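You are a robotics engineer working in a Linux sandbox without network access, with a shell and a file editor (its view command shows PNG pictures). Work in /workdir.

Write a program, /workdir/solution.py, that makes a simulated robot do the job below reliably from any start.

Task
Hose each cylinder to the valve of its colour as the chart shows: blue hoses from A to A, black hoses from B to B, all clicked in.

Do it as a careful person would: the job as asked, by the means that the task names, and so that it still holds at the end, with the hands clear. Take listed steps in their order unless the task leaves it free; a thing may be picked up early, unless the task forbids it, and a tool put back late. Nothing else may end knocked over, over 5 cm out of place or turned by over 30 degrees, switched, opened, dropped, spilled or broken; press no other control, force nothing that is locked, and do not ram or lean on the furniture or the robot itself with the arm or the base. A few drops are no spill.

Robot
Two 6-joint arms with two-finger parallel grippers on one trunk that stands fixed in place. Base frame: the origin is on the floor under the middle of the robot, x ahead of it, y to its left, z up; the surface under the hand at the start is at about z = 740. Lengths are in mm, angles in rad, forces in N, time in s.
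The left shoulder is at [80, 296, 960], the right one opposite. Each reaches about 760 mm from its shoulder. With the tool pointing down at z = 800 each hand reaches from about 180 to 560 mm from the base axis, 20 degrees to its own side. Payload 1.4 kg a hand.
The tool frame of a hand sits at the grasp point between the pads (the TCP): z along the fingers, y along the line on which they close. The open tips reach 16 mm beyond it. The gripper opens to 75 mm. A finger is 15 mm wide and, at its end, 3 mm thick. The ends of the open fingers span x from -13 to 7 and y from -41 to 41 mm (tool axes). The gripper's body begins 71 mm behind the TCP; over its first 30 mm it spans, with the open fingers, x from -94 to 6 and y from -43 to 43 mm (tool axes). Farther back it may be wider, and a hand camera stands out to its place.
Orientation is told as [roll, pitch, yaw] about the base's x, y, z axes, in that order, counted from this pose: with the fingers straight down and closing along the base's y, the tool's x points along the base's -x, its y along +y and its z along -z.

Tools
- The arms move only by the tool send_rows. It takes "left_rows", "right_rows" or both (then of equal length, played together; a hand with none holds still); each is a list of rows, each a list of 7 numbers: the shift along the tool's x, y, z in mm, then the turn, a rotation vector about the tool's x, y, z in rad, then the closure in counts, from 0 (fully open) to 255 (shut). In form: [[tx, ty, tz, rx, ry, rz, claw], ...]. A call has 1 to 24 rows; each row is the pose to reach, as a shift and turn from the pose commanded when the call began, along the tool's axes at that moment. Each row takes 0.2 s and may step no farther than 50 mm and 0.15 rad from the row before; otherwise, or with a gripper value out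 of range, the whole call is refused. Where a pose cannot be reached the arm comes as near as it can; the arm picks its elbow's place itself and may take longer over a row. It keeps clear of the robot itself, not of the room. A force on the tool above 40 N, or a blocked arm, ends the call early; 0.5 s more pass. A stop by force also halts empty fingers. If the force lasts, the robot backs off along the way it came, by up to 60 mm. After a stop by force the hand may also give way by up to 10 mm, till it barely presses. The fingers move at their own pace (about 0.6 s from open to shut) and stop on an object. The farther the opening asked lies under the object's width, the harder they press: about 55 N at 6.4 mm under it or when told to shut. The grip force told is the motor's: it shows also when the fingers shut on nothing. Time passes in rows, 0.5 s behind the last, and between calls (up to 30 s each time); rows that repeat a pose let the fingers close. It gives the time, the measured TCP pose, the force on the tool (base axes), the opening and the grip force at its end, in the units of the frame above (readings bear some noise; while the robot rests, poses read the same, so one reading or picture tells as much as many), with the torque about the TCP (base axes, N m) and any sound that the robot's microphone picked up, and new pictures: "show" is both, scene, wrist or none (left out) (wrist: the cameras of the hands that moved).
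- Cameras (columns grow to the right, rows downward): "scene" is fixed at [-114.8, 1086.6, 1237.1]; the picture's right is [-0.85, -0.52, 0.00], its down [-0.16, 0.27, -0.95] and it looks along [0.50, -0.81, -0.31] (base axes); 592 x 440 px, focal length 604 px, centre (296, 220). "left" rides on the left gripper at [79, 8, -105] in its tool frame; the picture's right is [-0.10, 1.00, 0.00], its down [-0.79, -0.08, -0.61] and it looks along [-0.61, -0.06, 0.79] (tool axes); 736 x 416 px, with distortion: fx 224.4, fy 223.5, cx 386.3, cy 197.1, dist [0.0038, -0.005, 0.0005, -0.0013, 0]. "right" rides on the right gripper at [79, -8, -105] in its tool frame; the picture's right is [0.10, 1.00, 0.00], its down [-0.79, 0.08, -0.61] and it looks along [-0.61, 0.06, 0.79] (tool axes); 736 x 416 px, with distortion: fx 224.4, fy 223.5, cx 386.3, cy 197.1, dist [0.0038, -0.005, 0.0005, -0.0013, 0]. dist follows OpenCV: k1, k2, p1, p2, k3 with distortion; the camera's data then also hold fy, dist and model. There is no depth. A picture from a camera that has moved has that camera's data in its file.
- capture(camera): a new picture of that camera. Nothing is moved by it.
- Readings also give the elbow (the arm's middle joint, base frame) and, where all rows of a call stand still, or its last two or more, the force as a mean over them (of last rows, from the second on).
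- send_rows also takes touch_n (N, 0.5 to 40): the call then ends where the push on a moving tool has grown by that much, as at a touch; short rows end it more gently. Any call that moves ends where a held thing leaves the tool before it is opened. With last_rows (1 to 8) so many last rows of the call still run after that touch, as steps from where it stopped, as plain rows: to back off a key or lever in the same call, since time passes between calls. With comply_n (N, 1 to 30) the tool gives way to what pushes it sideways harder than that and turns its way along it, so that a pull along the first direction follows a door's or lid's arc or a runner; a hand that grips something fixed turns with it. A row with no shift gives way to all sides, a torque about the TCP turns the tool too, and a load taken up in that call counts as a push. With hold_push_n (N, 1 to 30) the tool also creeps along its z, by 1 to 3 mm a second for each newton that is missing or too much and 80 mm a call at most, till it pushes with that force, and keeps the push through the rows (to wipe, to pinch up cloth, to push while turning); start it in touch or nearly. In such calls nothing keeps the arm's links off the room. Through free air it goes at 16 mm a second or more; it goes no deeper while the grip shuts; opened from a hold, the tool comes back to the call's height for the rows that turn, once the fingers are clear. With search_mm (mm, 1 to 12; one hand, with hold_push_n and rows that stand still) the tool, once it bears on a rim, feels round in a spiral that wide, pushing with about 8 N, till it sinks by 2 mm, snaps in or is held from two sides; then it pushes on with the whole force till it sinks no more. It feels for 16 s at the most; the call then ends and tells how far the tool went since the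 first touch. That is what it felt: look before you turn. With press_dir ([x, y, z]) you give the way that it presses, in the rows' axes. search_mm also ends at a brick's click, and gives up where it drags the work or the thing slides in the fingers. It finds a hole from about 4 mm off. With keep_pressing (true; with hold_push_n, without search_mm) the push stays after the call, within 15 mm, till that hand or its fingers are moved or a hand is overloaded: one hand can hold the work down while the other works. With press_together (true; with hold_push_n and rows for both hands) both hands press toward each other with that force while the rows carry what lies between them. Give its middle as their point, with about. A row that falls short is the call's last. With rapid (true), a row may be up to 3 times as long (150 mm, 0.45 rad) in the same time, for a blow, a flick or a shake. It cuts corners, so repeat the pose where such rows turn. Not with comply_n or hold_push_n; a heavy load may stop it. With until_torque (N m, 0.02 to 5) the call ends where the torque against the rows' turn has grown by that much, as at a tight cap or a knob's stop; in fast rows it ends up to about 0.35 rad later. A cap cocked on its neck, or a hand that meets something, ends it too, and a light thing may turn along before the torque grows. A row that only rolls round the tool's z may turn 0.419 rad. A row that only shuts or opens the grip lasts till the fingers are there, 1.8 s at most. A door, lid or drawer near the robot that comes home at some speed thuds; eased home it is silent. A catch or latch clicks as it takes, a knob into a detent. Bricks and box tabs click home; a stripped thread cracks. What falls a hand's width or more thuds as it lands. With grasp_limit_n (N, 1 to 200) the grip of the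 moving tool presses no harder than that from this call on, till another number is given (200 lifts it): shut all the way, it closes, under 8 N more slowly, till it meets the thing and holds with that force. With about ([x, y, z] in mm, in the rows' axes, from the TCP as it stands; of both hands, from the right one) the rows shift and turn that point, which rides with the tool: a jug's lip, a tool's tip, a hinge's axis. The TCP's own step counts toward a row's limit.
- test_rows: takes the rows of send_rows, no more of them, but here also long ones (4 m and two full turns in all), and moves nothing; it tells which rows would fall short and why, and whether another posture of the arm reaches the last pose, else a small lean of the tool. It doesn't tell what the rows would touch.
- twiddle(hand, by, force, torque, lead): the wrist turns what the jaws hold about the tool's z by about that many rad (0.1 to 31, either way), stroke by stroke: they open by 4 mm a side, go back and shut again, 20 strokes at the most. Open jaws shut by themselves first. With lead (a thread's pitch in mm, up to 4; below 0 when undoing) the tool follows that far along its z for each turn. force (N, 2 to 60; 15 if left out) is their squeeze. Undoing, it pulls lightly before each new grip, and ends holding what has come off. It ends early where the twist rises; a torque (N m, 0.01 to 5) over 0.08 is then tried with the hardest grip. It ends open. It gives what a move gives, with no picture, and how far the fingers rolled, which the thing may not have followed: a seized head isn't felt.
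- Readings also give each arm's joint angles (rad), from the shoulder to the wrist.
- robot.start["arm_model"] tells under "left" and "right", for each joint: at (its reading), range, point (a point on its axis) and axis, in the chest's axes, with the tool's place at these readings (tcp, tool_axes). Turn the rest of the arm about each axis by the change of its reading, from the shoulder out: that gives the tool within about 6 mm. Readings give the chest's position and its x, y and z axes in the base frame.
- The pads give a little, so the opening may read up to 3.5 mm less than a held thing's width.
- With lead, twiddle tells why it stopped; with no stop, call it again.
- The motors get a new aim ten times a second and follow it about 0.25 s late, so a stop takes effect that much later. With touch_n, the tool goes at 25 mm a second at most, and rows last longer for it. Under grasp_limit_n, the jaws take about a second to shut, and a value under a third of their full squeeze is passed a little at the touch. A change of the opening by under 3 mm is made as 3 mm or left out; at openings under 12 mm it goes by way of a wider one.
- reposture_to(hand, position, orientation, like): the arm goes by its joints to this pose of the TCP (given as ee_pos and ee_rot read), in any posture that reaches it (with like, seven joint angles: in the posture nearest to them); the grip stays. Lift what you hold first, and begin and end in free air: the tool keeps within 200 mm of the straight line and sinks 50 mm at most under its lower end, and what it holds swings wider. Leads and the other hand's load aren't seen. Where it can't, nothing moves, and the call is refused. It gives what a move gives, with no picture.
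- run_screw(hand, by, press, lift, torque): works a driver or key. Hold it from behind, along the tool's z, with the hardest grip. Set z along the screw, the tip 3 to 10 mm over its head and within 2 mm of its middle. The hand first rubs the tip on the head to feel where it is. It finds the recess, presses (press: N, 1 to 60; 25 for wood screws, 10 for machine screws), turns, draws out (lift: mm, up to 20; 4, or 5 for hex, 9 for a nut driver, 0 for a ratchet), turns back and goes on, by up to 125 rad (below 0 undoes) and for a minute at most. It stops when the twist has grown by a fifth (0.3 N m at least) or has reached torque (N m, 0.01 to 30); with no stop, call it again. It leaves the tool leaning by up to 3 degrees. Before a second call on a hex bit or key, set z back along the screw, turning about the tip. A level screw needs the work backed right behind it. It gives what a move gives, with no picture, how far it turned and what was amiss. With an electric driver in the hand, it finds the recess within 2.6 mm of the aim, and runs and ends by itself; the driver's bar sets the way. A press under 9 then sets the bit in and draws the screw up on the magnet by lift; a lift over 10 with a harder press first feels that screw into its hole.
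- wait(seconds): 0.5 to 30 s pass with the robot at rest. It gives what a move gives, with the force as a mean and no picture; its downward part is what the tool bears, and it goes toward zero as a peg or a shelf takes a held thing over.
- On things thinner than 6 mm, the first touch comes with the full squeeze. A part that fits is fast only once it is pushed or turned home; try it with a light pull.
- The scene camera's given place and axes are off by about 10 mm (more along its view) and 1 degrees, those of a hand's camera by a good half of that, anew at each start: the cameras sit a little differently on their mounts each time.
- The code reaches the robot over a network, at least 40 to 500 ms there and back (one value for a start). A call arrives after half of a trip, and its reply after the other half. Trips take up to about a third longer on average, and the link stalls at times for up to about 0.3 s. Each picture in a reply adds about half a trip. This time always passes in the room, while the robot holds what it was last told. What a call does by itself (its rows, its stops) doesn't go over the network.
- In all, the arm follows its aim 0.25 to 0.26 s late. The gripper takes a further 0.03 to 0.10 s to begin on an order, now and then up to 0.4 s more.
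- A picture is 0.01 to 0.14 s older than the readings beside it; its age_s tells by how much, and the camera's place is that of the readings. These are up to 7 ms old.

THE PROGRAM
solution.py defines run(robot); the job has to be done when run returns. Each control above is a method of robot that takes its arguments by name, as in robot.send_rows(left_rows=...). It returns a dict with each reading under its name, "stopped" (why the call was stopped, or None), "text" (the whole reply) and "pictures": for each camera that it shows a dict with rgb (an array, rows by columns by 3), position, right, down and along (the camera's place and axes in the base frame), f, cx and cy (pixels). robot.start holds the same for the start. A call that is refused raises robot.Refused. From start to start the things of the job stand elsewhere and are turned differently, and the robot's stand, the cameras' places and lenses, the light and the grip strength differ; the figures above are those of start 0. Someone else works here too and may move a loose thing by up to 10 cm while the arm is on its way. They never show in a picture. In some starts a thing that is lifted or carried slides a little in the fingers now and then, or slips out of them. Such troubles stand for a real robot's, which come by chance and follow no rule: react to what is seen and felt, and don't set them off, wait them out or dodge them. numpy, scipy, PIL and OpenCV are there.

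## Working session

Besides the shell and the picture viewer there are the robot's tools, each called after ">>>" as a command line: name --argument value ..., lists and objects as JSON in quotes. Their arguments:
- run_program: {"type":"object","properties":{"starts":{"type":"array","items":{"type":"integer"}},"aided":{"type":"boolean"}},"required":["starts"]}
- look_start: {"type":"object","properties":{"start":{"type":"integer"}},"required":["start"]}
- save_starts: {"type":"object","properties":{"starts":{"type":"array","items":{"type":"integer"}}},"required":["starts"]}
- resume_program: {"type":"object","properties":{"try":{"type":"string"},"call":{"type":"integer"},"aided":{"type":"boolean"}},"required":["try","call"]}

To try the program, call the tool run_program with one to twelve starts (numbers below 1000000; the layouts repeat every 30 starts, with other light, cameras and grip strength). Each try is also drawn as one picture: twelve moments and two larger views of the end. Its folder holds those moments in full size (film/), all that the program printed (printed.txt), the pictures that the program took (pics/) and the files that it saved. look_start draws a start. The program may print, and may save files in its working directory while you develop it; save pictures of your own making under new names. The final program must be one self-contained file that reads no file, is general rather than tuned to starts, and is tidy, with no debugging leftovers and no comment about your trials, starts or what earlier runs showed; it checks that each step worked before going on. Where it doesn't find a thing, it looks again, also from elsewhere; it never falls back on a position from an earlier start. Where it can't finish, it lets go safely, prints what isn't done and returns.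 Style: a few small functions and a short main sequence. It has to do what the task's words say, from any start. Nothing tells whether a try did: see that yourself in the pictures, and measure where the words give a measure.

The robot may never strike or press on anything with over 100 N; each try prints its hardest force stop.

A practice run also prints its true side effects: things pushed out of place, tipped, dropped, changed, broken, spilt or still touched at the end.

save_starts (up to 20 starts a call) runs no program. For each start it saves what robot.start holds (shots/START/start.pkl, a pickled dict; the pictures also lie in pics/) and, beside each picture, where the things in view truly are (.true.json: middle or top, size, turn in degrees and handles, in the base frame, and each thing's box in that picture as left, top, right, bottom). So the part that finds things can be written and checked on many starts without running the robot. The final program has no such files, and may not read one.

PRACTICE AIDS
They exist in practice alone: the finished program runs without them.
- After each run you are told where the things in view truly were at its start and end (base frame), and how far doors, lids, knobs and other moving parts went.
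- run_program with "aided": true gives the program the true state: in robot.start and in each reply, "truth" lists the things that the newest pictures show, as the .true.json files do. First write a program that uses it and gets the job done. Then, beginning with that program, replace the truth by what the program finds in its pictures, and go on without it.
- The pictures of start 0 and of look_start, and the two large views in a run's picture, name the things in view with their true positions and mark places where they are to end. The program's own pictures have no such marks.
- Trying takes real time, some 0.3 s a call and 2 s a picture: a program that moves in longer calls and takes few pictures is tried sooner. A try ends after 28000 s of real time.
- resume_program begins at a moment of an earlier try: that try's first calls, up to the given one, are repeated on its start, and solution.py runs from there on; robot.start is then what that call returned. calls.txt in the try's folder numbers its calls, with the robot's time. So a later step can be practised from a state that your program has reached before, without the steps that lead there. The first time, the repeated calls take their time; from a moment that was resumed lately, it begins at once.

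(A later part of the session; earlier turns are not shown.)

```bash
cd /workdir/dev; cat d_plate.py e_plugs.py
```

```text
# ---------------------------------------------------------------- the plate and the calibration

# Ports in the plate's frame (x away from the robot, y to its left, z = 0 on the white tops):
# for each of three rows valve A, valve B, cylinder A, cylinder B.
PORTS = np.array([[x, y, 0.0] for x in (-56, 0, 56) for y in (119, 67, -21, -116)])
PORT_IS_A = np.arange(12) % 2 == 0
PATCHES = np.array([[[x, y, 0.0] for x in (-56, 0, 56)] for y in (93, -68)])  # colours of the valves, of the cylinders
TABLE_Z, PORT_HEIGHT = 740.0, 38.0
CHART_HALF, CHART_LEAN = 212.0, np.radians(27)


def plane(half, step):
    g = np.arange(-int(half / step), int(half / step) + 1) * step
    return np.stack([*np.meshgrid(g, g, indexing="ij"), np.zeros((len(g), len(g)))], -1)


def ring_response(red, step):
    """Correlation of a top view with a port's ring on its white ground."""
    r = norm(plane(11.5, step))
    mask = (r <= 11.5).astype(np.float32)
    ring = np.clip((r - 8.5) / max(step, 1.0) + 0.5, 0, 1)
    ring = (ring - ring[r <= 11.5].mean()) * mask

    def smear(image, kernel):
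        return cv2.filter2D(image, -1, kernel.astype(np.float32), borderType=cv2.BORDER_REPLICATE)
    spread = smear(red * red, mask) - smear(red, mask) ** 2 / mask.sum()
    return smear(red, ring / np.linalg.norm(ring)) / np.sqrt(np.maximum(spread, 0) + 144 * mask.sum())


def spot_ports(view):
    """Pairs ports with rings of the picture, knowing only that the plate lies crosswise on the table."""
    grid = plane(330, 1.0) + [450, 30, TABLE_Z + PORT_HEIGHT]
    top = view.sample(grid)
    score = ring_response(top[..., 0], 1.0)
    peaks = (score == cv2.dilate(score, np.ones((15, 15)))) & (score > 0.6)
    colour = cv2.blur(top, (11, 11))[peaks]
    found, model = grid[peaks] @ [1, 1j, 0], PORTS @ [1, 1j, 0]
    unlike = PORT_IS_A[:, None] != (colour[:, 2] > 1.5 * colour[:, 0] + 10)
    pairs = np.argwhere(~unlike)
    best, best_gaps = 0, np.full((12, 1), 99)
    for a, i in pairs:
        for b, j in pairs[pairs[:, 0] > a]:
            k = (found[j] - found[i]) / (model[b] - model[a])
            if 0.8 < abs(k) < 1.25 and abs(np.angle(k)) < 0.7:
                gaps = abs((found[i] + k * (model - model[a]))[:, None] - found) + 99 * unlike
                votes = np.maximum(0, 1 - (gaps.min(1) / 10) ** 2).sum()
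                if votes > best:
                    best, best_gaps = votes, gaps
    ports = np.flatnonzero(best_gaps.min(1) < 10)
    return ports, view.project(grid[peaks][best_gaps.argmin(1)[ports]]) if len(ports) else None


def trace_ports(view, T, reach=4.0, step=0.4, half_hidden=None):
    """Exact pixels of the free ports, sought near where a camera at T (plate frame) would see them."""
    patch, k = plane(11.5 + reach, step), int(reach / step)
    ports, pixels = [], []
    for i, port in enumerate(PORTS):
        px = view.project(patch + port, T)
        if unit(T[:3, 3] - port)[2] < 0.2 or not view.inside(px).all():
            continue
        red = sample(view.rgb[..., 0], px)
        white, n = np.percentile(red, 75), len(patch) // 2
        s = ring_response(np.clip(red, 0.45 * white, white), step)[n - k:n + k + 1, n - k:n + k + 1]
        a, b = np.unravel_index(s.argmax(), s.shape)
        if s[a, b] > (0.5 if i == half_hidden else 0.8) and 0 < min(a, b) and max(a, b) < 2 * k:
            off = [peak_offset(*s[a - 1:a + 2, b]) + a - k, peak_offset(*s[a, b - 1:b + 2]) + b - k, 0]
            ports.append(i)
            pixels.append(view.project(port + step * np.array(off), T))
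    return np.array(ports, int), np.array(pixels).reshape(-1, 2)


def peak_offset(a, b, c):
    return (c - a) / (2 * (2 * b - a - c) + 1e-9)


def camera_from_ports(view, T, ports, pixels, mm=20.0, rad=0.1):
    """The camera's pose (plate frame) that fits the pixels, within about mm and rad of T."""
    def residual(x):
        return np.r_[(view.project(PORTS[ports], T @ twist(x)) - pixels).ravel() / 0.12, x[:3] / mm, x[3:] / rad]
    return T @ twist(fit(residual, np.zeros(6)))


def arch(hose, sway=0.0):
    """Points of a hose that joins two ports, in the plate's frame; its top may be swayed sideways."""
    a, b = PORTS[list(hose)]
    t = np.linspace(0.08, np.pi - 0.08, 32)[:, None]
    top = (222 - 0.4 * norm(a - b)) * UP + sway * np.sin(t) * unit(np.cross(UP, a - b))
    return (a + b) / 2 + np.cos(t) * (a - b) / 2 + top * np.sin(t) ** 0.7


class Plate:
    def __init__(self, arms):
        self.arms, self.sightings, self.colours, self.hoses = arms, [], [], []
        self.place = np.array([450.0, 30.0, TABLE_Z + PORT_HEIGHT, 0.0])
        self.chart = shift(160, 0, -PORT_HEIGHT) @ turn(1, CHART_LEAN)

    @property
    def T(self):
        return shift(self.place[:3]) @ turn(2, self.place[3])

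    @property
    def solid(self):
        """Boxes round the table, the blocks on the plate and the chart behind it."""
        return [Box([-230, -900, -99], [900, 900, -PORT_HEIGHT], self.T), Box([-76, -150, -40], [76, 185, 0], self.T),
                Box([-8, -CHART_HALF - 12, 0], [200, CHART_HALF + 12, 330], self.T @ self.chart)]

    @property
    def boxes(self):
        """The same, and boxes round the hoses that are plugged in."""
        return self.solid + [Box(arch(hose).min(0) - 12, arch(hose).max(0) + [12, 12, 0], self.T) for hose in self.hoses]

    def find_chart(self):
        """Places the chart where its foot and its sides stand out bright."""
        x, y, yaw = choices(np.arange(150, 261, 6), np.arange(-160, 161, 10), np.arange(-3, 4) * 0.05)
        charts = shift(np.c_[x, y, 0 * x - PORT_HEIGHT]) @ turn(2, yaw) @ turn(1, CHART_LEAN)
        rims = [[[0, y, inward] for y in range(-190, 191, 38)] + [[0, s * (CHART_HALF - inward), z] for s in (-1, 1) for z in range(15, 160, 36)]
                for inward in (7, -7)]
        contrast = -x / 50
        for _, _, T, view in self.sightings:
            c = np.array([apply(inv(T) @ charts, rim) for rim in rims])
            inner, outer = sample(np.log(blur(view.rgb[..., 0], 2) + 10), view.pixel(c))
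            contrast += (np.clip(inner - outer, -0.5, 0.8) * in_the_open(c).all(0)).sum(-1)
        self.chart = charts[contrast.argmax()]
        dbg('chart', self.chart[:3, 3], np.degrees(yaw[contrast.argmax()]), contrast.max())

    def sight(self, arm, view):
        """Finds the plate in a picture; keeps the camera's pose for the calibration, and the blocks' colours."""
        T = inv(self.T) @ view.T
        known = sum(s[0] is arm for s in self.sightings) > 2
        ports, pixels = trace_ports(view, T, 9.0, 0.6) if known else spot_ports(view)
        for _ in range(3):
            if len(ports) < (5 if known else 7) or len(set(ports // 4)) < (2 if known else 3):
                return False
            T = camera_from_ports(view, T, ports, pixels, 200, 0.5)
            ports, pixels = trace_ports(view, T)
        self.sightings.append((arm, arm.q, T, view))
        rgb = sample(blur(view.rgb, 1.0), view.project(PATCHES, T)) + 5
        self.colours.append(np.where(in_the_open(apply(inv(T), PATCHES))[..., None], unit(rgb), np.nan))
        self.calibrate()
        return True

    def wanted(self):
        """The hoses of the chart, each as its port on a valve and its port on the cylinder of the same colour."""
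        valves, cylinders = np.nanmedian(self.colours, 0)
        dbg('colours', valves.round(2).tolist(), cylinders.round(2).tolist())
        rows = min(permutations(range(3)), key=lambda rows: norm(valves - cylinders[list(rows)]).sum())
        if not norm(valves - cylinders[list(rows)]).max() < 0.25:
            raise Mishap("the colours of the valves and the cylinders could not be matched")
        return [(4 * valve + b, 4 * cylinder + 2 + b) for valve, cylinder in enumerate(rows) for b in (0, 1)]

    def calibrate(self):
        """Fits the plate's place, the joints' offsets and the cameras' mounts to all sightings."""
        spread = np.r_[0.02, 0.015, 0.02, 0.04, 0.03, 0.05, 6, 6, 6, 0.01, 0.01, 0.01]

        def residual(x):
            out = [[(x[2] - TABLE_Z - PORT_HEIGHT) / 0.5]]
            for arm, error in zip(self.arms, x[4:].reshape(2, 12)):
                out.append(error / spread)
                mine = [s for s in self.sightings if s[0] is arm]
                if mine:
                    seen = shift(x[:3]) @ turn(2, x[3]) @ np.array([s[2] for s in mine])
                    D = inv(seen) @ arm.tool_at(np.array([s[1] for s in mine]), error) @ arm.eye(error)
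                    out += [D[:, :3, 3].ravel() / 0.8, D[:, [2, 0, 1], [1, 2, 0]].ravel() / 0.0035]
            return np.concatenate(out)
        x = fit(residual, np.r_[self.place, self.arms[0].error, self.arms[1].error])
        self.place, self.arms[0].error, self.arms[1].error = x[:4], x[4:16], x[16:]
        self.rms=np.sqrt(np.mean(residual(x)**2)) #dbg


def park(arm, plate):
    goal = aim([250, arm.sign * 440, 960], arm.sign * 0.4)
    if norm(arm.tool[:3, 3] - goal[:3, 3]) > 40:
        arm.travel(goal, plate.boxes)


def learn_plate(arms):
    """Each hand looks at the plate from many sides: that places the plate and calibrates the arm."""
    plate = Plate(arms)
    for arm in arms:
        park(arm, plate)
    for arm in arms:
        s = arm.sign
        for p, yaw, lean in (([370, s * 100, 960], 0, 0), ([400, s * 150, 950], -s * 0.5, 0.1), ([350, s * 40, 940], 0, 0.2),
                             ([300, s * 100, 990], 0, 0), ([450, s * 100, 990], 0, 0.1)):
            arm.travel(aim(p, yaw, lean), plate.boxes)
            if plate.sight(arm, arm.view()):
                break
        else:
            raise Mishap("the " + arm.side + " hand did not see the plate")
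        for yaw, lean in ((-1.5, 0.3), (-0.6, 0.45), (0.2, 0.3), (1.0, -0.5), (1.5, -0.6), (-0.9, -0.3), (-1.6, 0.8),
                          (-1.0, 0.9), (-0.5, 0.9), (0, 0.9), (-0.7, 1.1)):
            T = over_plate(arm, plate, s * yaw, lean)
            if T is not None:
                arm.travel(T, plate.boxes)
                plate.sight(arm, arm.view())
        park(arm, plate)
    plate.find_chart()
    return plate


def over_plate(arm, plate, yaw, lean):
    """A reachable pose of this yaw and lean whose camera has the ports in the open part of its picture."""
    spots = np.stack(np.meshgrid(np.arange(-220, 80, 20), np.arange(-260, 261, 20), [100, 130, 160, 200]), -1)
    T = aim(apply(plate.T, spots.reshape(-1, 3)), yaw, lean)
    eye = inv(plate.T) @ T @ arm.eye()
    c = apply(inv(eye), PORTS)
    seen = (in_the_open(c) & (eye[:, 2:3, 3] > 0.35 * norm(c))).sum(1)
    score = np.where(arm.room(T, plate.boxes) > 30, seen - norm(c).mean(1) / 50, -99)
    return T[score.argmax()] if score.max() > 2 else None


def in_the_open(c):
    """Whether points (camera axes) show in the part of a hand's picture that the gripper leaves free."""
    x, y = c[..., 0] / np.maximum(c[..., 2], 1), c[..., 1] / np.maximum(c[..., 2], 1)
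    return (c[..., 2] > 40) & (abs(x) < 1.35) & (y > -0.75) & (y < np.maximum(-0.2, (abs(x) - 0.65) * 0.9))


# ---------------------------------------------------------------- seeing plugs

# A plug is a frame at the tip of its nipple whose x points out of the plug; its parts end at these x.
SHOULDER, HEXAGON, COLLAR = -10.0, -30.0, -38.0
TUBE, METAL, MAT = range(3)


def ramp(x, low, high):
    return np.clip((x - low) / (high - low), 0, 1).astype(np.float32)


def materials(view, colour):
    """Per pixel, how much it looks like hose of this colour, like metal and like the green mat."""
    log = np.log(blur(view.rgb, 0.6) + 4)
    tint = log - log[..., 1:2]
    green = (abs(tint.sum(-1) + 0.55) < 0.33) & (tint.max(-1) < 0.12) & (log[..., 1] > 3.4)
    if green.sum() < 2000:
        return np.zeros_like(log)
    usual = np.median(tint[green], 0)
    tint, bright = tint - usual, log[..., 1] - np.percentile(log[..., 1][green], 60)
    mat = 1 - ramp(norm(tint) / -usual.sum(), 0.15, 0.56)
    blue, light = ramp(tint[..., 2] - tint[..., 0], 0.3, 0.9), ramp(bright + tint[..., 0], -0.25, 0.15)
    black = (1 - mat) * (1 - blue) * (1 - light)
    return np.dstack([blue if colour == "blue" else black, (1 - mat) * (1 - blue) * light, mat])


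def plug_at(x, y, heading, tilt):
    """Plug(s) that touch the table, with the tip at x, y, pointing toward heading and tilted from upright."""
    z = TABLE_Z + np.maximum(2.4 * np.sin(tilt), 6.8 * np.sin(tilt) - 10 * np.cos(tilt))
    return shift(np.stack(np.broadcast_arrays(x, y, z), -1)) @ turn(2, heading) @ turn(1, np.pi / 2 - np.asarray(tilt))


def beside(view, maps, plugs, along, across):
    """The materials seen so far along the plugs and so far across them."""
    tip, axis = plugs[..., None, :3, 3], plugs[..., None, :3, 0]
    side = unit(np.cross(axis, tip - view.T[:3, 3]))
    return sample(maps, view.project(tip + np.reshape(along, (-1, 1)) * axis + np.reshape(across, (-1, 1)) * side))


def likeness(view, maps, plugs, standing):
    """From 0 to 1: metal on the hexagon, hose behind it and the bare mat beside them; standing metal mirrors the mat."""
    def mean(along, across):
        return beside(view, maps, plugs, *np.meshgrid(along, across)).mean(-2).T
    hexagon, collar = mean([-13, -20, -27], [-4, 0, 4]), mean([-34], [-3, 0, 3])
    hose, by_hose = mean([-42, -49, -56], [0]), mean([-44, -54], [-8, 8])
    by_hexagon, ahead = mean([-15, -25], [-11, 11]), mean([-3], [-7, 7])
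    tube = (collar[TUBE] + hose[TUBE]) / 2 - 0.8 * by_hose[TUBE]
    metal = (hexagon[METAL] + 1 - hexagon[MAT]) / 2 - 0.5 * (by_hexagon[METAL] + collar[METAL] + hexagon[TUBE])
    if standing:
        metal = 1 - 0.6 * hexagon[TUBE] - 0.5 * (by_hexagon[METAL] + collar[METAL])
    bare = (by_hose[MAT] + by_hexagon[MAT] + ahead[MAT]) / 3
    return np.cbrt(np.maximum(tube, 0) * np.maximum(metal, 0) * bare)


def outline(eye, rays, plug, shape=np.zeros(5)):
    """For each ray: whether it meets the plug, whether that is on the metal, and how far along and across it passes.

    The shape holds the hose's bend, and by how much hose, hexagon and the metal's rear end seem to be wider."""
    axis, back = plug[:3, 0], eye - plug[:3, 3]
    side, cos = unit(np.cross(axis, rays)), rays @ axis
    u = (back @ axis - cos * (rays @ back)) / (1 - cos ** 2)
    v = side @ back - side @ plug[:3, 1:3] @ shape[:2] * (np.minimum(u - COLLAR, 0) / 40) ** 2
    soft = 3.2 * norm(back) / 224

    def slant(radius):
        return np.sqrt(np.maximum(radius ** 2 - v ** 2, 0)) * cos / np.sqrt(1 - cos ** 2)

    def cover(radius, rear, front, grow):
        h = abs(slant(radius))
        return np.prod(np.clip((np.array([radius - abs(v), u - rear + h, front + h - u]) + grow) / soft + 0.5, 0, 1), 0)
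    parts = [cover(3, -999, SHOULDER, shape[2]), cover(5.5, COLLAR, SHOULDER, shape[2]),
             cover(7, HEXAGON, SHOULDER, shape[3]), cover(2.5, HEXAGON, -1.5, shape[3])]
    return np.max(parts, 0), np.clip((u - slant(6) - HEXAGON + shape[4]) / soft + 0.5, 0, 1), u, v


def refine_plug(views, maps, plug, prior, hose=30):
    """Fits a plug to its pictures; prior(plug) adds what else is known of it, in standard deviations."""
    pixels = []
    for view, image in zip(views, maps):
        ends = view.project(apply(plug, [[5, 0, 0], [COLLAR - hose, 0, 0]]))
        low, high = np.clip([ends.min(0) - 25, ends.max(0) + 25], 0, view.size - 1).astype(int)
        px = np.mgrid[low[0]:high[0] + 1, low[1]:high[1] + 1].reshape(2, -1).T
        rays, seen = view.rays(px), image[px[:, 1], px[:, 0]]
        u, v = outline(view.T[:3, 3], rays, plug)[2:]
        wide = np.where(u > COLLAR - 3, 11, 7.5)
        clear = np.minimum(*(beside(view, image, plug, u, s * wide)[:, MAT] for s in (-1, 1))) > 0.7
        near = (u < 4) & (u > COLLAR - hose) & (abs(v) < wide)
        edge, joint = near & clear & ((u < HEXAGON - 4) | (plug[2, 0] > -0.5)), (abs(u - HEXAGON) < 6) & (abs(v) < 4)
        pixels.append((view.T[:3, 3], rays[near], seen[near], edge[near], joint[near]))

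    def moved(x):
        return plug @ shift(HEXAGON, 0, 0) @ twist([*x[:3], 0, x[3] / 30, x[4] / 30]) @ shift(-HEXAGON, 0, 0)

    def residual(x):
        out = [prior(moved(x)), x / [8, 8, 8, 8, 8, 3, 3, 0.5, 0.5, 0.1]]
        for eye, rays, seen, edge, joint in pixels:
            whole, metal = outline(eye, rays, moved(x), x[5:])[:2]
            weight = norm(eye - plug[:3, 3]) / 224
            out += [(whole - 1 + seen[:, MAT])[edge] * weight, (metal - 1 + seen[:, TUBE])[joint] * weight]
        return np.concatenate(out).astype(float)
    return moved(fit(residual, np.zeros(10), 8, eps=0.1))


def find_plugs(views, maps, centre, half, tilts=(np.pi / 2,), least=0.5):
    """Plugs on the table within half of centre, lying or at one of the tilts; the likeliest first, with scores."""
    soft = [blur(image, 0.8) for image in maps]
    spots, found = plane(half, 2.0).reshape(-1, 3) + [*centre[:2], 0], []
    for tilt in tilts:
        out, _, height = apply(plug_at(0, 0, 0, tilt), [-34, 0, 0])
        at = spots + height * UP
        at = at[sample(soft[0], views[0].project(at))[:, TUBE] > 0.5]
        for heading in np.arange(0, 6.28, 0.2 / np.sin(tilt)) if len(at) else ():
            plugs = plug_at(at[:, 0] - out * np.cos(heading), at[:, 1] - out * np.sin(heading), heading, tilt)
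            scores = np.mean([likeness(view, image, plugs, tilt < 1) for view, image in zip(views, soft)], 0)
            found += zip(scores[scores > least].tolist(), plugs[scores > least])
    kept = []
    for score, plug in sorted(found, key=lambda f: -f[0]):
        if all(norm((apply(inv(other) @ plug, [-30, 0, 0]) + [30, 0, 0]) / [26, 11, 11]) > 1 for _, other in kept):
            kept.append((score, plug))
    return kept


def flat_on_table(plug):
    return [(plug[2, 3] - TABLE_Z - 6.8) / 0.1, plug[2, 0] / 0.005]


def outline_fits(view, plug, side, width):
    """How well the edges of a held plug fit the picture, for quarter millimetres up to 10 mm along it and 4 mm across."""
    u, v = np.mgrid[-50:11.1:0.25, -12:12.1:0.25]
    strip = np.log(blur(view.sample(plug[:3, 3] + u[..., None] * plug[:3, 0] + v[..., None] * side), 1.0) + 25)
    u, v, fits = u[40:-40, 16:-16], abs(v[40:-40, 16:-16]), 0
    rim, ridge = (7.5, 4) if width > 12.6 else (6.75, 0)  # held by two corners, or by two flats
    crosswise = [(-1.25, -1.25, 0, 1.5), (-9.5, -9.5, 3, 7), (-30.5, -30.5, 0, 5), (-38, -38, 3, 5.5)]
    lengthwise = [(-8.5, -2, 2.25, 2.25), (-16, -10, rim, rim), (-13, -10, ridge, ridge), (-29, -22, ridge, ridge), (-37, -31, 5.5, 5.5)]
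    for axis, lines in enumerate((crosswise, lengthwise)):
        edges = np.tanh(norm(np.gradient(strip, axis=axis)) / 0.1)
        template = np.float32(sum((a <= u) & (u <= b) & (c <= v) & (v <= d) for a, b, c, d in lines))
        fits += cv2.matchTemplate(edges - blur(edges, 6), template / template.sum(), cv2.TM_CCORR)
    return fits
```

```bash
cd /workdir/dev; cat f_fetch.py g_take.py
```

```text
# ---------------------------------------------------------------- fetching a hose from the table

PICK_SLANT = np.radians(56)
# The way of a hand that lays down a hose held by its bend, as mm toward the plugs and up: the legs stay taut.
LAYING = ((0, 200), (210, 200), (190, 175), (110, 155), (45, 110), (12, 55), (0, 10))


class NoHose(Mishap):
    """Both hands have searched the table in vain."""


class Grip:
    """A plug between the fingers: its pose in the tool frame, and the side to which its hose bends."""

    def __init__(self, plug, bend):
        plug[1, 3] = 0
        self.plug, self.first, self.bend, self.fits = plug, plug, bend, 0

    @property
    def slant(self):
        """The angle between the plug and the fingers."""
        return np.arctan2(self.plug[0, 0], self.plug[2, 0])

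    def check(self, arm, view):
        """Corrects the plug's place by its outline, unless a hose hides it."""
        side = unit(np.cross(self.first[:3, 0], (self.first - arm.eye())[:3, 3]))
        fits = outline_fits(view, arm.tool @ self.first, arm.tool[:3, :3] @ side, arm.width)
        if fits.max() > 0.31:
            self.fits = self.fits / 2 + fits
            along, across = np.array(np.unravel_index(self.fits.argmax(), fits.shape)) / 4 - [10, 4]
            self.plug = shift(across * side) @ self.first @ shift(along, 0, 0)
        self.quality='q%.2f%s'%(fits.max(),(inv(self.first)@self.plug)[:2,3].round(1)) #dbg


def grasp(plug, slant, depth, along=-24.0, roll=0.0):
    """Tool pose(s) with the camera on the nipple's side and the plug's axis so deep past the TCP."""
    return plug @ turn(0, roll) @ shift(along, 0, 0) @ aim([0, 0, 0], np.pi, slant - np.pi / 2) @ shift(0, 0, -depth)


def heading_of(plug):
    return np.arctan2(plug[1, 0], plug[0, 0])


def level(heading):
    return np.stack([np.cos(heading), np.sin(heading), 0 * heading], -1)


def trace_hose(view, tube, plug, steps=32):
    """Follows a lying hose from its plug round the bend: points 7 mm apart, and its heading at each."""
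    turns = np.arange(-4, 5) * 0.09
    points, headings = apply(plug, [[[COLLAR, 0, -3.5]]]), np.full((1, 1), heading_of(plug) + np.pi)
    scores = np.zeros(1)
    for k in range(steps):
        ahead = headings[:, -1:] + turns
        spots = points[:, -1:] + 7 * level(ahead)
        gain = scores[:, None] + view.sample(spots, tube) - (8 if k < 14 else 1.5) * turns ** 2
        old, new = np.unravel_index(np.argsort(-gain, None)[:400], gain.shape)
        points, headings = np.c_["1", points[old], spots[old, new, None]], np.c_[headings[old], ahead[old, new]]
        scores = gain[old, new]
    return points[0], headings[0]


class Look:
    """A picture of the table with its lying plugs of one colour, and maps of such hose and of bare mat."""

    def __init__(self, view, colour, centre, half):
        maps, disc = materials(view, colour), cv2.getStructuringElement(cv2.MORPH_ELLIPSE, (13, 13))
        on_mat = ramp(cv2.morphologyEx(maps[..., MAT], cv2.MORPH_CLOSE, disc), 0.8, 1)
        line = ramp(cv2.morphologyEx(np.log(blur(view.rgb[..., 1], 0.8) + 4), cv2.MORPH_BLACKHAT, disc), 0.08, 0.33)
        self.view, self.bare = view, np.minimum(maps[..., MAT], 1 - line)
        self.tube = blur(maps[..., TUBE] if colour == "blue" else np.maximum(line, maps[..., TUBE]) * on_mat, 1.0)
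        found = find_plugs([view], [maps], centre, half, least=0.6)[:10]
        self.plugs = [refine_plug([view], [maps], plug, flat_on_table) for _, plug in found]

    def clutter(self, plug):
        """Square millimetres of other things where the fingers come down beside a plug."""
        across = np.outer([-1, 1], np.arange(12, 21, 2))
        return 4 * ramp(1 - beside(self.view, self.bare, plug, *choices(np.arange(-60, -19, 2), across)), 0.4, 0.8).sum()


class Lying:
    """A hose on the table, traced in a picture from one of its plugs."""

    def __init__(self, look, plug):
        view, self.plug, self.clutter = look.view, plug, look.clutter(plug)
        self.points, self.headings = trace_hose(view, look.tube, plug)
        turned = self.headings[-1] - self.headings[0]
        self.bend, self.seen = np.sign(turned), view.sample(self.points, look.tube) > 0.35
        self.whole = abs(turned) > 1.0 and self.seen.mean() > 0.8
        self.neat = self.whole and 1.9 < abs(turned) < 3.45 and abs(self.headings[14] - self.headings[0]) < 1.1
        gaps = np.outer([-1, 1], 5 + norm(plug[:3, 3] - view.T[:3, 3]) / 50 + np.array([0, 4, 8])).reshape(6, 1, 1)
        self.alone = view.sample(self.points + gaps * level(self.headings + np.pi / 2), look.bare).min(0) > 0.35
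        self.cost = plug[0, 3] + 2 * min(self.clutter, 100) + 300 * (1 - self.alone.mean()) + 150 * (not self.neat)


def pick_poses(plug):
    """Poses to look at a lying plug closely, to hover over it and to grip it."""
    return np.stack([grasp(plug @ shift(back, 0, up), PICK_SLANT, 16.5, -19) for back, up in ((-55, 22), (0, 22), (0, 0))], -3)


def pick_room(arm, plate, plug):
    return arm.room(pick_poses(plug), plate.boxes[1:]).min(-1)


def pick(arm, plate, colour, hose):
    """Takes a lying plug after a close look at it."""
    close = pick_poses(hose.plug)[0]
    arm.open(23)
    arm.travel(arm.near(shift(50 * UP) @ close, plate.boxes, 5), plate.boxes)
    arm.move(close)
    look = Look(arm.view(), colour, apply(hose.plug, [-34, 0, 0]), 20)
    plug = min(look.plugs, key=lambda plug: norm(plug[:3, 3] - hose.plug[:3, 3]), default=None)
    if plug is None or plug[:3, 0] @ hose.plug[:3, 0] < 0.8 or pick_room(arm, plate, plug) < 2:
        raise Mishap("the plug was not where it had been seen")
    _, over, down = pick_poses(plug)
    arm.move(over)
    arm.settle(over, 1.0)
    arm.move(shift(-5 * UP) @ down, step=8)
    arm.open(0)
    miss = (arm.tool - down)[:3, 3]
    dbg('pick', arm.side, plug[:3, 3].round(), 'clutter %.0f %.0f' % (hose.clutter, look.clutter(plug)), 'miss', miss.round(1), arm.width, arm.force)
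    if not (11.6 < arm.width < 15.5 and miss[2] < 1.5):
        raise Mishap("the fingers missed the lying plug")
    arm.grip = Grip(inv(down) @ plug, hose.bend)
    arm.move(*(arm.near(shift(z * UP) @ down, plate.boxes, 5) for z in (60, 170)), step=15)


def free_places(arm, plate, looks, bend):
    """Poses for the plug of a hose to be laid anew: on bare mat and easy to pick, the best first."""
    x, y, heading = choices(np.arange(210, 380, 30), np.arange(60, 400, 40), (1.5, 1.8, 2.1))
    plugs = plug_at(x, arm.sign * y, -arm.sign * heading, np.pi / 2)
    along, across = choices(np.arange(-215, 36, 5), np.arange(-30, 96, 5))
    area = apply(plugs, np.c_[along, -bend * across, 0 * along - 5])
    taken = np.max([look.view.sample(area, look.bare) for look in looks], 0) < 0.5
    room = np.min([pick_room(arm, plate, plugs @ turn(2, off)) for off in (-0.3, 0.3)], 0)
    cost = taken @ np.where(along > -90, 3, 1) + 10 * np.maximum(15 - room, 0) + abs(y - 250) / 4
    return plugs[np.argsort(cost)[:12]]


def at_rest(plug, bend):
    """Points and headings, as in a trace, of a hose that lies in its natural U from this plug."""
    headings = heading_of(plug) + np.pi + bend * np.pi * ramp(np.arange(33), 17, 31)
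    return apply(plug, [COLLAR + 7, 0, 0]) + 7 * np.cumsum(level(headings), 0), headings


def plan_drag(arm, plate, looks, hose, tried):
    """Poses to pinch a lying hose, to carry it hanging to a free place and to draw it out there; None if out of reach."""
    k, flip, lean = choices(np.arange(2, len(hose.points) - 1), (0, np.pi), np.arange(-3, 7) * 0.15)

    def pinching(points, headings):
        return aim(np.c_[points[k, :2], TABLE_Z + 16 * np.cos(lean) + 3 * abs(np.sin(lean))], headings[k] + flip, lean)
    pinch, crowded = pinching(hose.points, hose.headings), ~(hose.alone[k - 1] & hose.alone[k] & hose.alone[k + 1])
    cost = 4 * abs(k - 24) + 20 * abs(lean) + 100 * crowded + 300 * ~hose.seen[k] + 100 * failures(hose.points[k], tried)
    for place in free_places(arm, plate, looks, hose.bend):
        down = pinching(*at_rest(place, hose.bend))
        way = [shift(out * place[:3, 0] + up * UP) @ down for out, up in LAYING]
        best = arm.best_of(np.stack([shift(12 * UP) @ pinch, shift(40 * UP) @ pinch, *way], 1), cost, plate.boxes, 4)
        if best is not None and cost[best] < 300:
            return pinch[best], [T[best] for T in way]
    return None


def drag(arm, plate, pinch, way):
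    """Lays a hose anew."""
    arm.open(25)
    arm.travel(shift(40 * UP) @ pinch, plate.boxes)
    arm.move(shift(15 * UP) @ pinch)
    arm.settle(shift(15 * UP) @ pinch, 1.0)
    arm.move(shift(-2.5 * UP) @ pinch, step=6)
    arm.open(0)
    dbg('pinch', arm.side, pinch[:3, 3].round(), (arm.tool - pinch)[:3, 3].round(1), arm.width, arm.force, 'to', way[-1][:3, 3].round())
    if arm.width < 2.5:
        raise Mishap("the fingers missed the hose")
    arm.move(shift(40 * UP) @ pinch, step=15)
    for T in way[:2]:
        arm.travel(T, plate.boxes, 22)
    arm.robot.wait(seconds=1.0)
    arm.move(*way[2:], step=14)
    arm.open(25)
    arm.move(arm.near(shift(50 * UP) @ arm.tool, plate.boxes, 5))


def failures(points, tried):
    """How often the fingers have already gone to these points."""
    return sum(norm((points - spot)[..., :2]) < 12 for spot in tried)


def survey(arm, plate, colour, looks, x, y, lean):
    """Adds a look at the table from over a spot; tells the hoses that show in it."""
    arm.travel(arm.near(aim([x, y, 950], arm.heading([x, y]) / 2, lean), plate.boxes), plate.boxes)
    looks.append(Look(arm.view(), colour, arm.tool[:3, 3] + [100, 0, 0], 280))
    hoses = [Lying(looks[-1], plug) for plug in looks[-1].plugs]
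    for h in hoses: dbg('  plug', h.plug[:3, 3].round(), round(np.degrees(heading_of(h.plug))), 'clutter %.0f seen %.2f alone %.2f turn %.0f' % (h.clutter, h.seen.mean(), h.alone.mean(), np.degrees(h.headings[-1] - h.headings[0])), h.neat, 'room %.0f' % pick_room(arm, plate, h.plug))
    return hoses


def fetch(plate, colour, tried, fussy=True):
    """Ends with a hose of this colour hanging from one hand by a plug, or laid anew where that can be done."""
    own = plate.arms[colour != "blue"]
    for arm in (own, own.other):
        s, looks, hoses = arm.sign, [], []
        y = plate.place[1] * 0.6 + s * 320
        park(arm.other, plate)
        arm.open(75)
        for k, spot in enumerate(((260, y, 0), (370, y, 0), (470, y, 0.25), (260, s * 80, 0), (330, y + s * 170, 0.1),
                                  (500, y - s * 90, 0.5), (490, y + s * 100, 0.45), (260, y + s * 90, -0.25))):
            hoses = sorted(hoses + survey(arm, plate, colour, looks, *spot), key=lambda hose: hose.cost)
            for hose in hoses:
                if ((hose.neat or hose.whole and len(tried) > 3) and hose.clutter < 30 and (k > 1 or hose.alone.mean() > 0.9)
                        and not failures(hose.plug[:3, 3], tried) and pick_room(arm, plate, hose.plug) > 8):
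                    tried.append(hose.plug[:3, 3])
                    return pick(arm, plate, colour, hose)
            for hose in hoses if k > 1 else ():
                poses = (hose.whole or not fussy and hose.seen[:10].all()) and plan_drag(arm, plate, looks, hose, tried)
                if poses:
                    tried.append(poses[0][:3, 3])
                    return drag(arm, plate, *poses)
    if fussy:
        return fetch(plate, colour, tried, False)
    raise NoHose("no " + colour + " hose was found within reach")


# ---------------------------------------------------------------- getting both ends into the hands

TAKE_SLANT, TAKE_DEPTH = np.radians(59), 10.0  # at less slant the gripper's body would push the hose away
STANDING_TILT = np.radians(11)  # of the free plug, whose top the hose draws toward the holding hand


def standing_spot(arm, plate):
    """Where the free plug of the held hose is to stand, so that both legs are just in front of the plate."""
    return np.array([plate.place[0] - 150 + 30 * arm.sign * arm.grip.bend, 0, TABLE_Z])


def stand(arm, plate):
    """Stands the free plug of the held hose on its nipple; tells about where it is."""
    s, side, spot = arm.sign, -arm.sign * arm.grip.bend, standing_spot(arm, plate)

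    def holding(y, z):
        return aim(spot + [62 * side, s * y, z], -s * np.pi / 2, arm.grip.slant)
    if s * arm.tool[1, 3] > 150:
        arm.travel(arm.near(holding(300 + max(0, s * plate.place[1]), 200), plate.boxes), plate.boxes, 25)
    arm.travel(arm.near(holding(30, 165), plate.boxes, 0), plate.boxes, 15)
    arm.robot.wait(seconds=1.5)
    arm.move(holding(30, 90), holding(50, 60), step=8)
    return spot


def find_standing(arm, plate, colour, spot):
    """Measures the plug that stands near a spot from three sides."""
    arm.open(75)
    views = []
    for yaw in (-0.55, 0.55, 0):
        T = shift(spot) @ turn(2, yaw - arm.sign * np.pi / 2) @ aim([-75, 0, 125], 0, 0.3)
        arm.travel(arm.near(T, plate.boxes, 8), plate.boxes)
        keep('look',st=state(plate),side=arm.side,what='stand',spot=spot) #dbg
        views.append(arm.view())
    maps = [materials(view, colour) for view in views]
    found = find_plugs(views, maps, spot + [0, 15 * arm.sign, 0], 65, np.radians([5, 15, 25, 35]), 0.65)
    dbg('  standing', [(round(f[0], 2), f[1][:3, 3].round().tolist()) for f in found[:3]]); tell(arm.robot, colour)

    def lifted(plug):
        return plug[2, 3] - plug_at(0, 0, 0, np.arccos(np.clip(-plug[2, 0], -1, 1)))[2, 3]

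    def prior(plug):
        return [lifted(plug) / 1.2, (arm.sign * plug[1, 0] - STANDING_TILT) / 0.01]
    for _, plug in found[:1]:
        plug = refine_plug(views, maps, refine_plug(views, maps, plug, prior, 40), prior, 40)
        sight = plug[:3, 3] - views[-1].T[:3, 3]
        dbg('  lifted', lifted(plug))
        if abs(lifted(plug)) < 9 and norm((plug - arm.other.tool)[:2, 3]) > 40:
            return shift(-sight / sight[2] * lifted(plug)) @ plug
    arm.other.grip.bend *= -1
    raise Mishap("the free plug was not seen standing")


def take(arm, plate, colour, spot):
    """Grips the standing plug from the side."""
    plug = find_standing(arm, plate, colour, spot)
    at = grasp(plug, TAKE_SLANT, TAKE_DEPTH, roll=np.arange(0, 6.28, 0.1))
    poses = np.stack([at @ shift(15, 0, -35), at], 1)
    best = arm.best_of(poses, 100 * norm(at[:, :2, 1] - [arm.sign, 0]), plate.solid, 0)
    if best is None:
        raise Mishap("the free plug is out of reach")
    before, at = poses[best]
    arm.open(32)
    arm.travel(before, plate.solid, 25)
    arm.settle(before, 1.5)
    arm.move(at, step=8)
    arm.settle(at, 1.5, 2)
    plug = inv(arm.tool) @ plug
    arm.open(0)
    dbg('take', arm.side, (arm.tool @ plug)[:3, 3].round(1), 'axis', (arm.tool @ plug)[:3, 0], 'miss', untwist(inv(at) @ arm.tool).round(2), arm.width)
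    if not 11.3 < arm.width < 16.5:
        let_go(arm)
        raise Mishap("the fingers missed the free plug")
    arm.grip = Grip(plug, -arm.other.grip.bend)


def let_go(arm):
    arm.grip = None
    arm.open(28)
    arm.move(arm.tool @ shift(0, 0, -25), shift(60 * UP) @ arm.tool @ shift(0, 0, -25), step=15)


def put_down(arm, plate):
    """Stands the held hose on the table and lets it sink over like a gate, so that it is not kinked."""
    spot = shift(standing_spot(arm, plate)[0] - 62 * arm.sign * arm.grip.bend, arm.sign * 270, TABLE_Z) @ turn(2, -arm.sign * np.pi / 2)
    arm.travel(arm.near(spot @ holding_at(arm.grip, 0, [0, 0, 140]), plate.boxes, 0), plate.boxes, 20)
    arm.move(*(spot @ holding_at(arm.grip, tilt, [40 * tilt, 0, 12 + 30 * np.cos(tilt)]) for tilt in np.linspace(0, 1.57, 7)), step=12)
    let_go(arm)
```

```bash
cd /workdir/dev; cat h_insert.py i_main.py x_help.py x_lim.py
```

```text
# ---------------------------------------------------------------- plugging in

GRIPPER = np.array([[[-94, -43, -190], [6, 43, -58]], [[-45, -18, -58], [7, 18, 16]], [[6, -15, -135], [105, 15, -100]]])
BLOCKS = np.array([[x, 20, 16, 165] for x in (-56, 0, 56)])  # middles and half sizes of the rows on the plate
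# Where a plug may come down, counted from its port, so that the hand then pushes fitted hoses aside rather than down.
DESCENTS = np.array([[0, 0, 0], [-45, 0, 0], [-30, 30, 0], [-30, -30, 0], [0, 32, 0], [0, -32, 0]])


def at_port(port, yaw):
    return shift(PORTS[port]) @ turn(2, yaw)


def holding_at(grip, tilt, offset):
    """The tool's pose (port frame) that has the plug's tip at an offset, the plug tilted with its top forward."""
    T = aim([0, 0, 0], 0, grip.slant - tilt)
    return shift(offset - (T @ grip.plug)[..., :3, 3]) @ T


class Plugging:
    """An arm that brings its plug to a port; offsets count from the port, with x pointing away from the hand."""

    def __init__(self, arm, plate, port, yaw, lean, *descent):
        self.arm, self.port, self.on_plate, self.descent = arm, port, at_port(port, yaw), np.array(descent)
        self.frame, self.tilt, self.upright = plate.T @ self.on_plate, arm.grip.slant - lean, 0.02
        self.lead, self.landed, self.clicked = np.zeros(6), 0.0, False

    @property
    def plug(self):
        return self.arm.tool @ self.arm.grip.plug

    @property
    def tip(self):
        return (inv(self.frame) @ self.plug)[:3, 3]

    @property
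    def sunk(self):
        """How far the tip is below where it touched down."""
        return self.landed - self.plug[2, 3]

    def pose(self, tilt, offset):
        return self.frame @ holding_at(self.arm.grip, tilt, offset)

    def aims(self, tilt, offset, force=(0, 0, 0)):
        return self.arm.aims(self.pose(tilt, offset), self.arm.grip.plug, self.frame[:3, :3] @ force) + self.lead

    def play(self, aims):
        drive({self.arm: list(frames(self.arm.base, np.array(aims))[-1])}, pressing=True)
        text = self.arm.reply["text"]
        self.clicked = (self.clicked or "snap" in text) and not re.search(r"\bpop\b", text)

    def ease(self, goal, rows=3, shake=0):
        """Goes to these aims, then shakes the friction out of the joints."""
        start = joints(self.arm.base, self.arm.command)
        rows = max(rows, int(norm(goal - start) / 0.06) + 1)
        dither = np.linspace(0.010, 0.003, shake) * (-1) ** np.arange(shake)
        self.play([*np.linspace(start, goal, rows + 1)[1:], *(goal + dither[:, None]), goal])

    def look(self):
        """Corrects where the port is taken to be, and the plug in the fingers."""
        view = self.arm.view()
        self.arm.grip.check(self.arm, view)
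        T = self.on_plate @ inv(self.frame) @ view.T
        for reach in (8.0, 3.0):
            ports, pixels = trace_ports(view, T, reach, half_hidden=self.port)
            if len(ports):
                T = camera_from_ports(view, T, ports, pixels, 2, 0.015)
        self.frame = view.T @ inv(T) @ self.on_plate
        self.ports=ports; keep('hover', side=self.arm.side, frame=self.frame, T=view.T, plug=self.plug) #dbg

    def land(self, aside):
        """Sets the tilted nipple down beyond the hole; the joints get a lead against hoses that push the hand off."""
        over, log = np.array([11, aside, 7]), []
        for _ in range(4):
            self.ease(self.aims(self.tilt, over), 2, 2)
            self.look()
            log.append(self.tip.round(1)) #dbg
            if norm(self.tip - over) < 4.5:
                break
            self.lead = np.clip(self.lead + 0.8 * (self.aims(self.tilt, over) - self.lead - self.arm.q), -0.2, 0.2)
        self.ease(self.aims(self.tilt, over * [1, 1, 0], -UP))
        self.ease(self.aims(self.tilt, over * [1, 1, 0], -4 * UP), 2)
        self.look()
        self.landed = self.plug[2, 3]
        dbg('land', self.arm.side, *log, self.lead.round(2), self.arm.grip.quality, self.arm.width, len(self.ports), '' if self.port in self.ports else 'PORT NOT SEEN')

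    def seat(self, aside):
        """Draws the nipple back over the port till it drops in, and rights it there; tells whether it sank."""
        self.land(aside)
        top, pull, sideways, stalls = self.tip[2], 3.0, 0.0, 0
        hole = np.clip(-2.4 * (top + 0.85), -4, 4)  # the height of the landing tells the error along the line of sight
        log = ['hole %.1f' % hole, str(self.tip.round(1))] #dbg
        while pull < 10 and len(log) < 24:
            last = self.tip
            way = unit([-max(last[0] - hole, 3), 1.2 * (aside - last[1]), 0])
            self.ease(self.aims(self.tilt, last + 1.5 * way, pull * way + [0, sideways, -4]), 1)
            self.look()
            left, moved = self.tip[0] - hole, (self.tip - last) @ way
            log.append('%.1f:%s%s' % (pull, self.tip.round(1), '' if self.port in self.ports else '?')) #dbg
            stalls = stalls + 1 if moved < 0.5 else 0
            pull += 0.5 * (moved < 1.5)
            sideways += 0.25 * np.clip(aside - self.tip[1], -2, 2) * (moved < 1.5)
            if left < -6 or stalls and left < 4.5 and self.tip[2] < top - 0.7 or stalls > 1 and left < 2.5 and pull > 4.2:
                break
        if -6 < left < 5:
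            self.ease(self.aims(self.upright, self.tip - 2 * UP, -8 * UP), 5, 4)
        dbg('drag', self.arm.side, round(np.degrees(self.arm.grip.slant)), *log, 'side %.1f upright %.1f' % (sideways, self.sunk))
        return self.sunk > 2.5

    def find_hole(self):
        for aside in (0, 0, 1.2, -1.2):
            if self.seat(aside):
                return True
            self.lift()
        return False

    def pulse(self, tilt, peak):
        """Pushes the seated plug, as hard as the arm's aims have room for."""
        pushes = np.array([12, 16, 19, 22, peak - 1, peak, 20, 14, 8])
        aims = np.array([self.aims(tilt, self.tip - 2 * UP, -push * UP) for push in pushes])
        self.play(aims[(self.arm.room(self.arm.tool_at(aims)) > -2) | (pushes < 15)])
        return pushes[self.arm.room(self.arm.tool_at(aims)) > -2].max(initial=0) #dbg

    def snap(self):
        """Pushes till it clicks; the plug latches only when quite upright, so the tilt follows the way that it sinks."""
        depths, step = {}, 0
        while len(depths) < 4 and not self.clicked and (len(depths) < 2 or max(depths.values()) > 4):
            tilt = self.upright + 0.055 * step
            if depths:
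                self.ease(self.aims(tilt, self.tip - UP, -8 * UP), 2, 2)
            tip = self.tip #dbg
            peak = self.pulse(tilt, 25 + len(depths))
            depths[step] = self.sunk
            dbg('pulse', self.arm.side, round(np.degrees(tilt), 1), peak, tip.round(1), self.tip.round(1), 'sunk %.1f' % self.sunk, self.clicked)
            best = max(depths, key=depths.get)
            step = min((s for s in range(-4, 5) if s not in depths), key=lambda s: abs(s - best))
        self.upright = np.clip(self.upright + 0.03 * max(depths, key=depths.get, default=0), -0.05, 0.09)
        return self.clicked

    def push_home(self):
        """Tells whether the seated plug clicked in; between the rounds it is lifted out and seated anew."""
        for k in range(3):
            if k:
                self.lift()
            if (k == 0 or self.find_hole()) and self.snap():
                self.unload()
                break
        return self.clicked

    def unload(self):
        self.ease(self.aims(self.arm.grip.slant - np.arccos(-self.arm.tool[2, 2]), self.tip + 3 * UP))

    def lift(self):
        self.unload()
        for pull in range(6, 22, 2):
            if self.clicked:
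                self.play([self.aims(self.upright, self.tip, pull * UP)])
        self.ease(self.aims(0.1, self.tip * [1, 1, 0] + 16 * UP), 3, 2)


def bending(poses, points, sinking):
    """How sharply a hose has to give way to the gripper in each row of poses, whichever way it does so best."""
    c = apply(inv(poses), points)[..., None, :]
    low, high = c - GRIPPER[:, 0] + 4, GRIPPER[:, 1] + 4 - c
    hit = row, step, point, _ = np.nonzero((np.minimum(low, high) > 0).all(-1))
    T, harms = poses[row, step], np.zeros((5, len(poses)))
    ahead = unit(T[:, :3, 2] * [1, 1, 0])
    trapped = sinking & (((points[point] - T[:, :3, 3]) * ahead).sum(-1) < 10)
    for harm, angle in zip(harms, np.radians([-90, -45, 0, 45, 90])):
        way = np.einsum("ni,nij->nj", apply(turn(2, angle), ahead), T[:, :3, :3])
        escape = (np.where(way > 0, high[hit], low[hit]) / (abs(way) + 1e-6)).min(-1)
        ease = np.where(trapped, 1 + np.cos(angle), 1 - np.cos(angle) / 2)
        np.maximum.at(harm, row, escape * ease * (100 / points[point, 2]) ** 1.5)
    return harms.min(0)


def stances(arm, plate, port, other_port, hoses):
    """Yaws, leans and descents for a hand at a port, and what speaks against each: alone, and with each hose in place."""
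    swerve, lean, k = choices(np.radians(np.arange(-40, 111, 5)), np.radians([38, 42]), range(len(DESCENTS)))
    yaw, tilt, descent = arm.sign * (swerve - np.pi / 2), TAKE_SLANT - lean, DESCENTS[k]
    grip = Grip(inv(grasp(np.eye(4), TAKE_SLANT, TAKE_DEPTH)), 0)
    ways = [holding_at(grip, 0 * tilt, [0, 0, -10]), holding_at(grip, tilt, [12, 0, 0])]
    ways += [holding_at(grip, tilt * (170 - z) / 156, descent + z * UP) for z in range(14, 171, 26)]
    poses = at_port(port, yaw)[:, None] @ np.stack(ways, 1)
    other = plate.T @ at_port(other_port, arm.sign * np.pi / 2) @ ways[1][0]
    room = arm.room(plate.T @ poses, plate.solid[2:], other)
    pushing = arm.room(arm.tool_at(arm.aims(plate.T @ poses[:, 0], grip.plug, -22 * UP)), (), other)
    camera = apply(poses[:, 0], [[90, 0, -116]])
    over_block = (abs(camera[..., :2] - BLOCKS[:, :2]) < BLOCKS[:, 2:] + 16).all(-1).any(-1)
    tight = np.maximum([20 - room[:, :3].min(1), 1 - room.min(1) / 5, 4 * (2 - pushing)], 0)
    alone = 3000 * over_block + 2 * (tight ** 2).sum(0) + 60 * swerve ** 2 + 1500 * (tilt.max() - tilt) + norm(descent)
    return np.c_[yaw, lean, descent], alone, {
        hose: bending(poses[:, :2], arch(hose), False) ** 2
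        + np.mean([bending(poses[:, 2:], arch(hose, sway), True) ** 2 for sway in (-35, 0, 35)], 0) for hose in hoses}


def plan(plate, hoses):
    """Orders the hoses, each with a stance for both hands, so that the hands keep clear of those plugged before."""
    ends = {port: stances(arm, plate, port, other, hoses) for hose in hoses for arm, port, other in zip(plate.arms, hose, hose[::-1])}

    def best(port, before):
        stance, alone, with_hose = ends[port]
        cost = alone + sum(with_hose[hose] for hose in before)
        return cost.min(), *stance[cost.argmin()]

    def steps(order):
        return np.array([[best(port, order[:k]) for port in hose] for k, hose in enumerate(order)])
    order = min(permutations(hoses), key=lambda order: (steps(order)[..., 0] ** 2).sum())
    dbg('plan', *['%d,%d '%h+'/'.join('%d@%d%s%s'%(c,round(np.degrees(y)),'*'*int(t>0.7),'[%d,%d]'%(u,v) if u or v else '') for c,y,t,u,v,_ in x)+' |' for h,x in zip(order,steps(order))])
    return list(zip(order, steps(order)[..., 1:]))


def raised(T, z):
    return shift(max(0, z - T[2, 3]) * UP) @ T


def withdraw(arm, plate):
    """Takes a hand up out of the hoses; where one holds it back, it tips forward till that hose slides off."""
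    edge, lean = arm.tool @ shift(-94, 0, -85), np.arccos(-arm.tool[2, 2])
    back = -unit(edge[:3, 2] * [1, 1, 0])
    for pitch, away, aside in ((0.2, 5, 0), (lean / 2, 30, 0), (lean, 45, 0), *((lean + 0.4, 45, y) for y in (0, 50, -50))):
        low = shift(away * back + (6 + away / 2) * UP) @ edge @ turn(1, pitch) @ shift(94, aside, 85)
        arm.creep(low)
        if arm.creep(arm.near(raised(low, plate.place[2] + 180), plate.solid)):
            return
        dbg('withdraw', arm.side, '%d/%d' % (np.degrees(pitch), aside))
        arm.other.view(); arm.view() #dbg
    raise Mishap("the " + arm.side + " hand is caught in a hose")


def failing_end(ends):
    """Seats both plugs and then pushes both home; tells the end at which that fails, if any."""
    try:
        return next((end for step in (Plugging.find_hole, Plugging.push_home) for end in ends if not step(end)), None)
    except Mishap:
        dbg('MISHAP a plug slipped out')
        return min(ends, key=lambda end: bool(end.arm.grip))


def plug_in(plate, hose, stances):
    """Brings both held plugs to their ports and clicks them in; failing that, one hand keeps the hose."""
    ends = [Plugging(arm, plate, port, *stance) for arm, port, stance in zip(plate.arms, hose, stances)]
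    height = 170 if plate.hoses else 50
    front = [shift(0, end.arm.sign * 15, 0) @ raised(end.arm.tool, plate.place[2] + height + 20) for end in ends]
    for poses in front, [end.pose(0, end.descent + height * UP) for end in ends]:
        drive({end.arm: end.arm.line(T, step=25, angle=0.08) for end, T in zip(ends, poses)})
    keep('top', st=state(plate)) #dbg
    for arm in plate.arms:
        arm.grip.check(arm, arm.view())
    dbg('top', *[a.grip.quality for a in plate.arms])
    drive({end.arm: end.arm.line(end.pose(end.tilt, end.descent + [5, 0, 16]), step=20, angle=0.08) for end in ends})
    keep('over', st=state(plate)) #dbg
    failed = failing_end(sorted(ends, key=lambda end: end.arm.grip.plug[2, 3]))
    if not failed:
        plate.hoses.append(hose)
    for end in ends:
        if failed and end.arm.grip:
            end.lift()
    for end in [failed] if failed else ends:
        end.arm.grip = None
        end.arm.open(28)
    keep('open', st=state(plate)) #dbg
    for arm in sorted(plate.arms[::1 if PORT_IS_A[hose[0]] else -1], key=lambda arm: bool(arm.grip)):
        withdraw(arm, plate)
    if failed:
        raise Mishap("a plug did not go into its port")


# ---------------------------------------------------------------- the job

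def attempt(step, *arguments):
    """Runs a step that may fail; tells the mishap, if there was one."""
    try:
        step(*arguments)
    except Mishap as mishap:
        pass  # print
        dbg('MISHAP', mishap)
        return mishap
    return None


def rise(arm, plate):
    """Lifts a hand clear of the hoses; it keeps a plug that it holds well, and nothing else."""
    if not arm.grip and arm.claw > 200:
        arm.open(25)
    z = plate.place[2] + (250 if arm.grip and arm.tool[0, 3] > plate.place[0] - 80 else 170)
    if arm.tool[2, 3] < z - 30:
        arm.move(arm.near(raised(arm.tool, z), plate.solid, 0), step=25)


def regrip(holder, plate, colour, misses):
    """Gets the free plug into the other hand; where that keeps failing, the hose is laid down to be picked anew."""
    park(holder.other, plate)
    if misses > 3:
        return put_down(holder, plate)
    take(holder.other, plate, colour, stand(holder, plate))


def connect(plate, hose, stances):
    """Fits one hose, going on from whatever the hands hold after a mishap."""
    colour, tried, misses, searches = colour_of(hose), [], 0, 0
    for _ in range(30):
        holders = [arm for arm in plate.arms if arm.grip]
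        misses = misses + 1 if len(holders) == 1 else 0
        keep('step', st=state(plate)); dbg('STEP', hose, colour, [a.side for a in holders]) #dbg
        if len(holders) == 2:
            mishap = attempt(plug_in, plate, hose, stances)
        elif holders:
            mishap = attempt(regrip, holders[0], plate, colour, misses)
        else:
            mishap = attempt(fetch, plate, colour, tried)
        for arm in plate.arms if mishap else ():
            attempt(rise, arm, plate)
        searches += isinstance(mishap, NoHose)
        if hose in plate.hoses or searches > 1:
            return
        if robot_time() > TLIMIT: raise TimeoutError #dbg
    for arm in plate.arms:
        if arm.grip and (arm.other.grip or attempt(put_down, arm, plate)):
            attempt(let_go, arm)


def colour_of(hose):
    return "blue" if PORT_IS_A[hose[0]] else "black"


def open_ports(plate):
    """The ports that a last look from both sides shows empty."""
    empty = set()
    for arm in plate.arms:
        attempt(park, arm.other, plate)
        T = aim(apply(plate.T, [0, arm.sign * 150, 200]), -arm.sign * np.pi / 2, 0.2)
        attempt(lambda: arm.travel(arm.near(T, plate.boxes), plate.boxes))
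        view = arm.view()
        empty.update(trace_ports(view, inv(plate.T) @ view.T, 6.0)[0])
    return empty


def run(robot):
    try:
        plate = learn_plate(make_arms(robot))
        steps = plan(plate, plate.wanted())
    except Mishap as mishap:
        print("Not done: no hose is fitted, as", mishap)
        return
    keep('cal', st=state(plate)); dbg('plate', plate.place, plate.rms, len(plate.sightings)) #dbg
    finish(plate, steps)


def finish(plate, steps):
    for hose, stances in steps:
        connect(plate, hose, stances)
        dbg('DONE', hose, hose in plate.hoses)
    empty = open_ports(plate)
    dbg('NOTE empty', *empty)
    for arm in plate.arms:
        attempt(park, arm, plate)
    for hose, _ in steps:
        if hose not in plate.hoses or empty.intersection(hose):
            print("Not done: the", colour_of(hose), "hose of the", ("near", "middle", "far")[hose[0] // 4], "valve")


def state(plate):
    return dict(place=plate.place.copy(),err=[a.error.copy() for a in plate.arms],mount=[a.mount for a in plate.arms],q=[a.q for a in plate.arms],w=[a.width for a in plate.arms],cmd=[a.command for a in plate.arms],
      grip=[a.grip and dict(plug=a.grip.plug.copy(),bend=a.grip.bend) for a in plate.arms],hoses=list(plate.hoses),chart=plate.chart,colours=np.nanmedian(plate.colours,0))
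def things(robot,name): return [t for t in robot.truth or [] if t['name']==name]
def tell(robot,col):
    if robot.truth: dbg('   T',*[(np.array(t['centre'],int).tolist(),t.get('tilt')) for t in robot.truth if t['name']==col+' hose plug' and t['centre'][2]>748])
def look(plate,arm,col,tag=''):
    keep('look',st=state(plate),side=arm.side,what=tag); v=arm.view(); dbg('look',tag,arm.side,arm.tool[:3,3].round(1),arm.width); tell(arm.robot,col); return v
TLIMIT=1e9
def robot_time(): return REC[0].t
TLIMIT=1700
```

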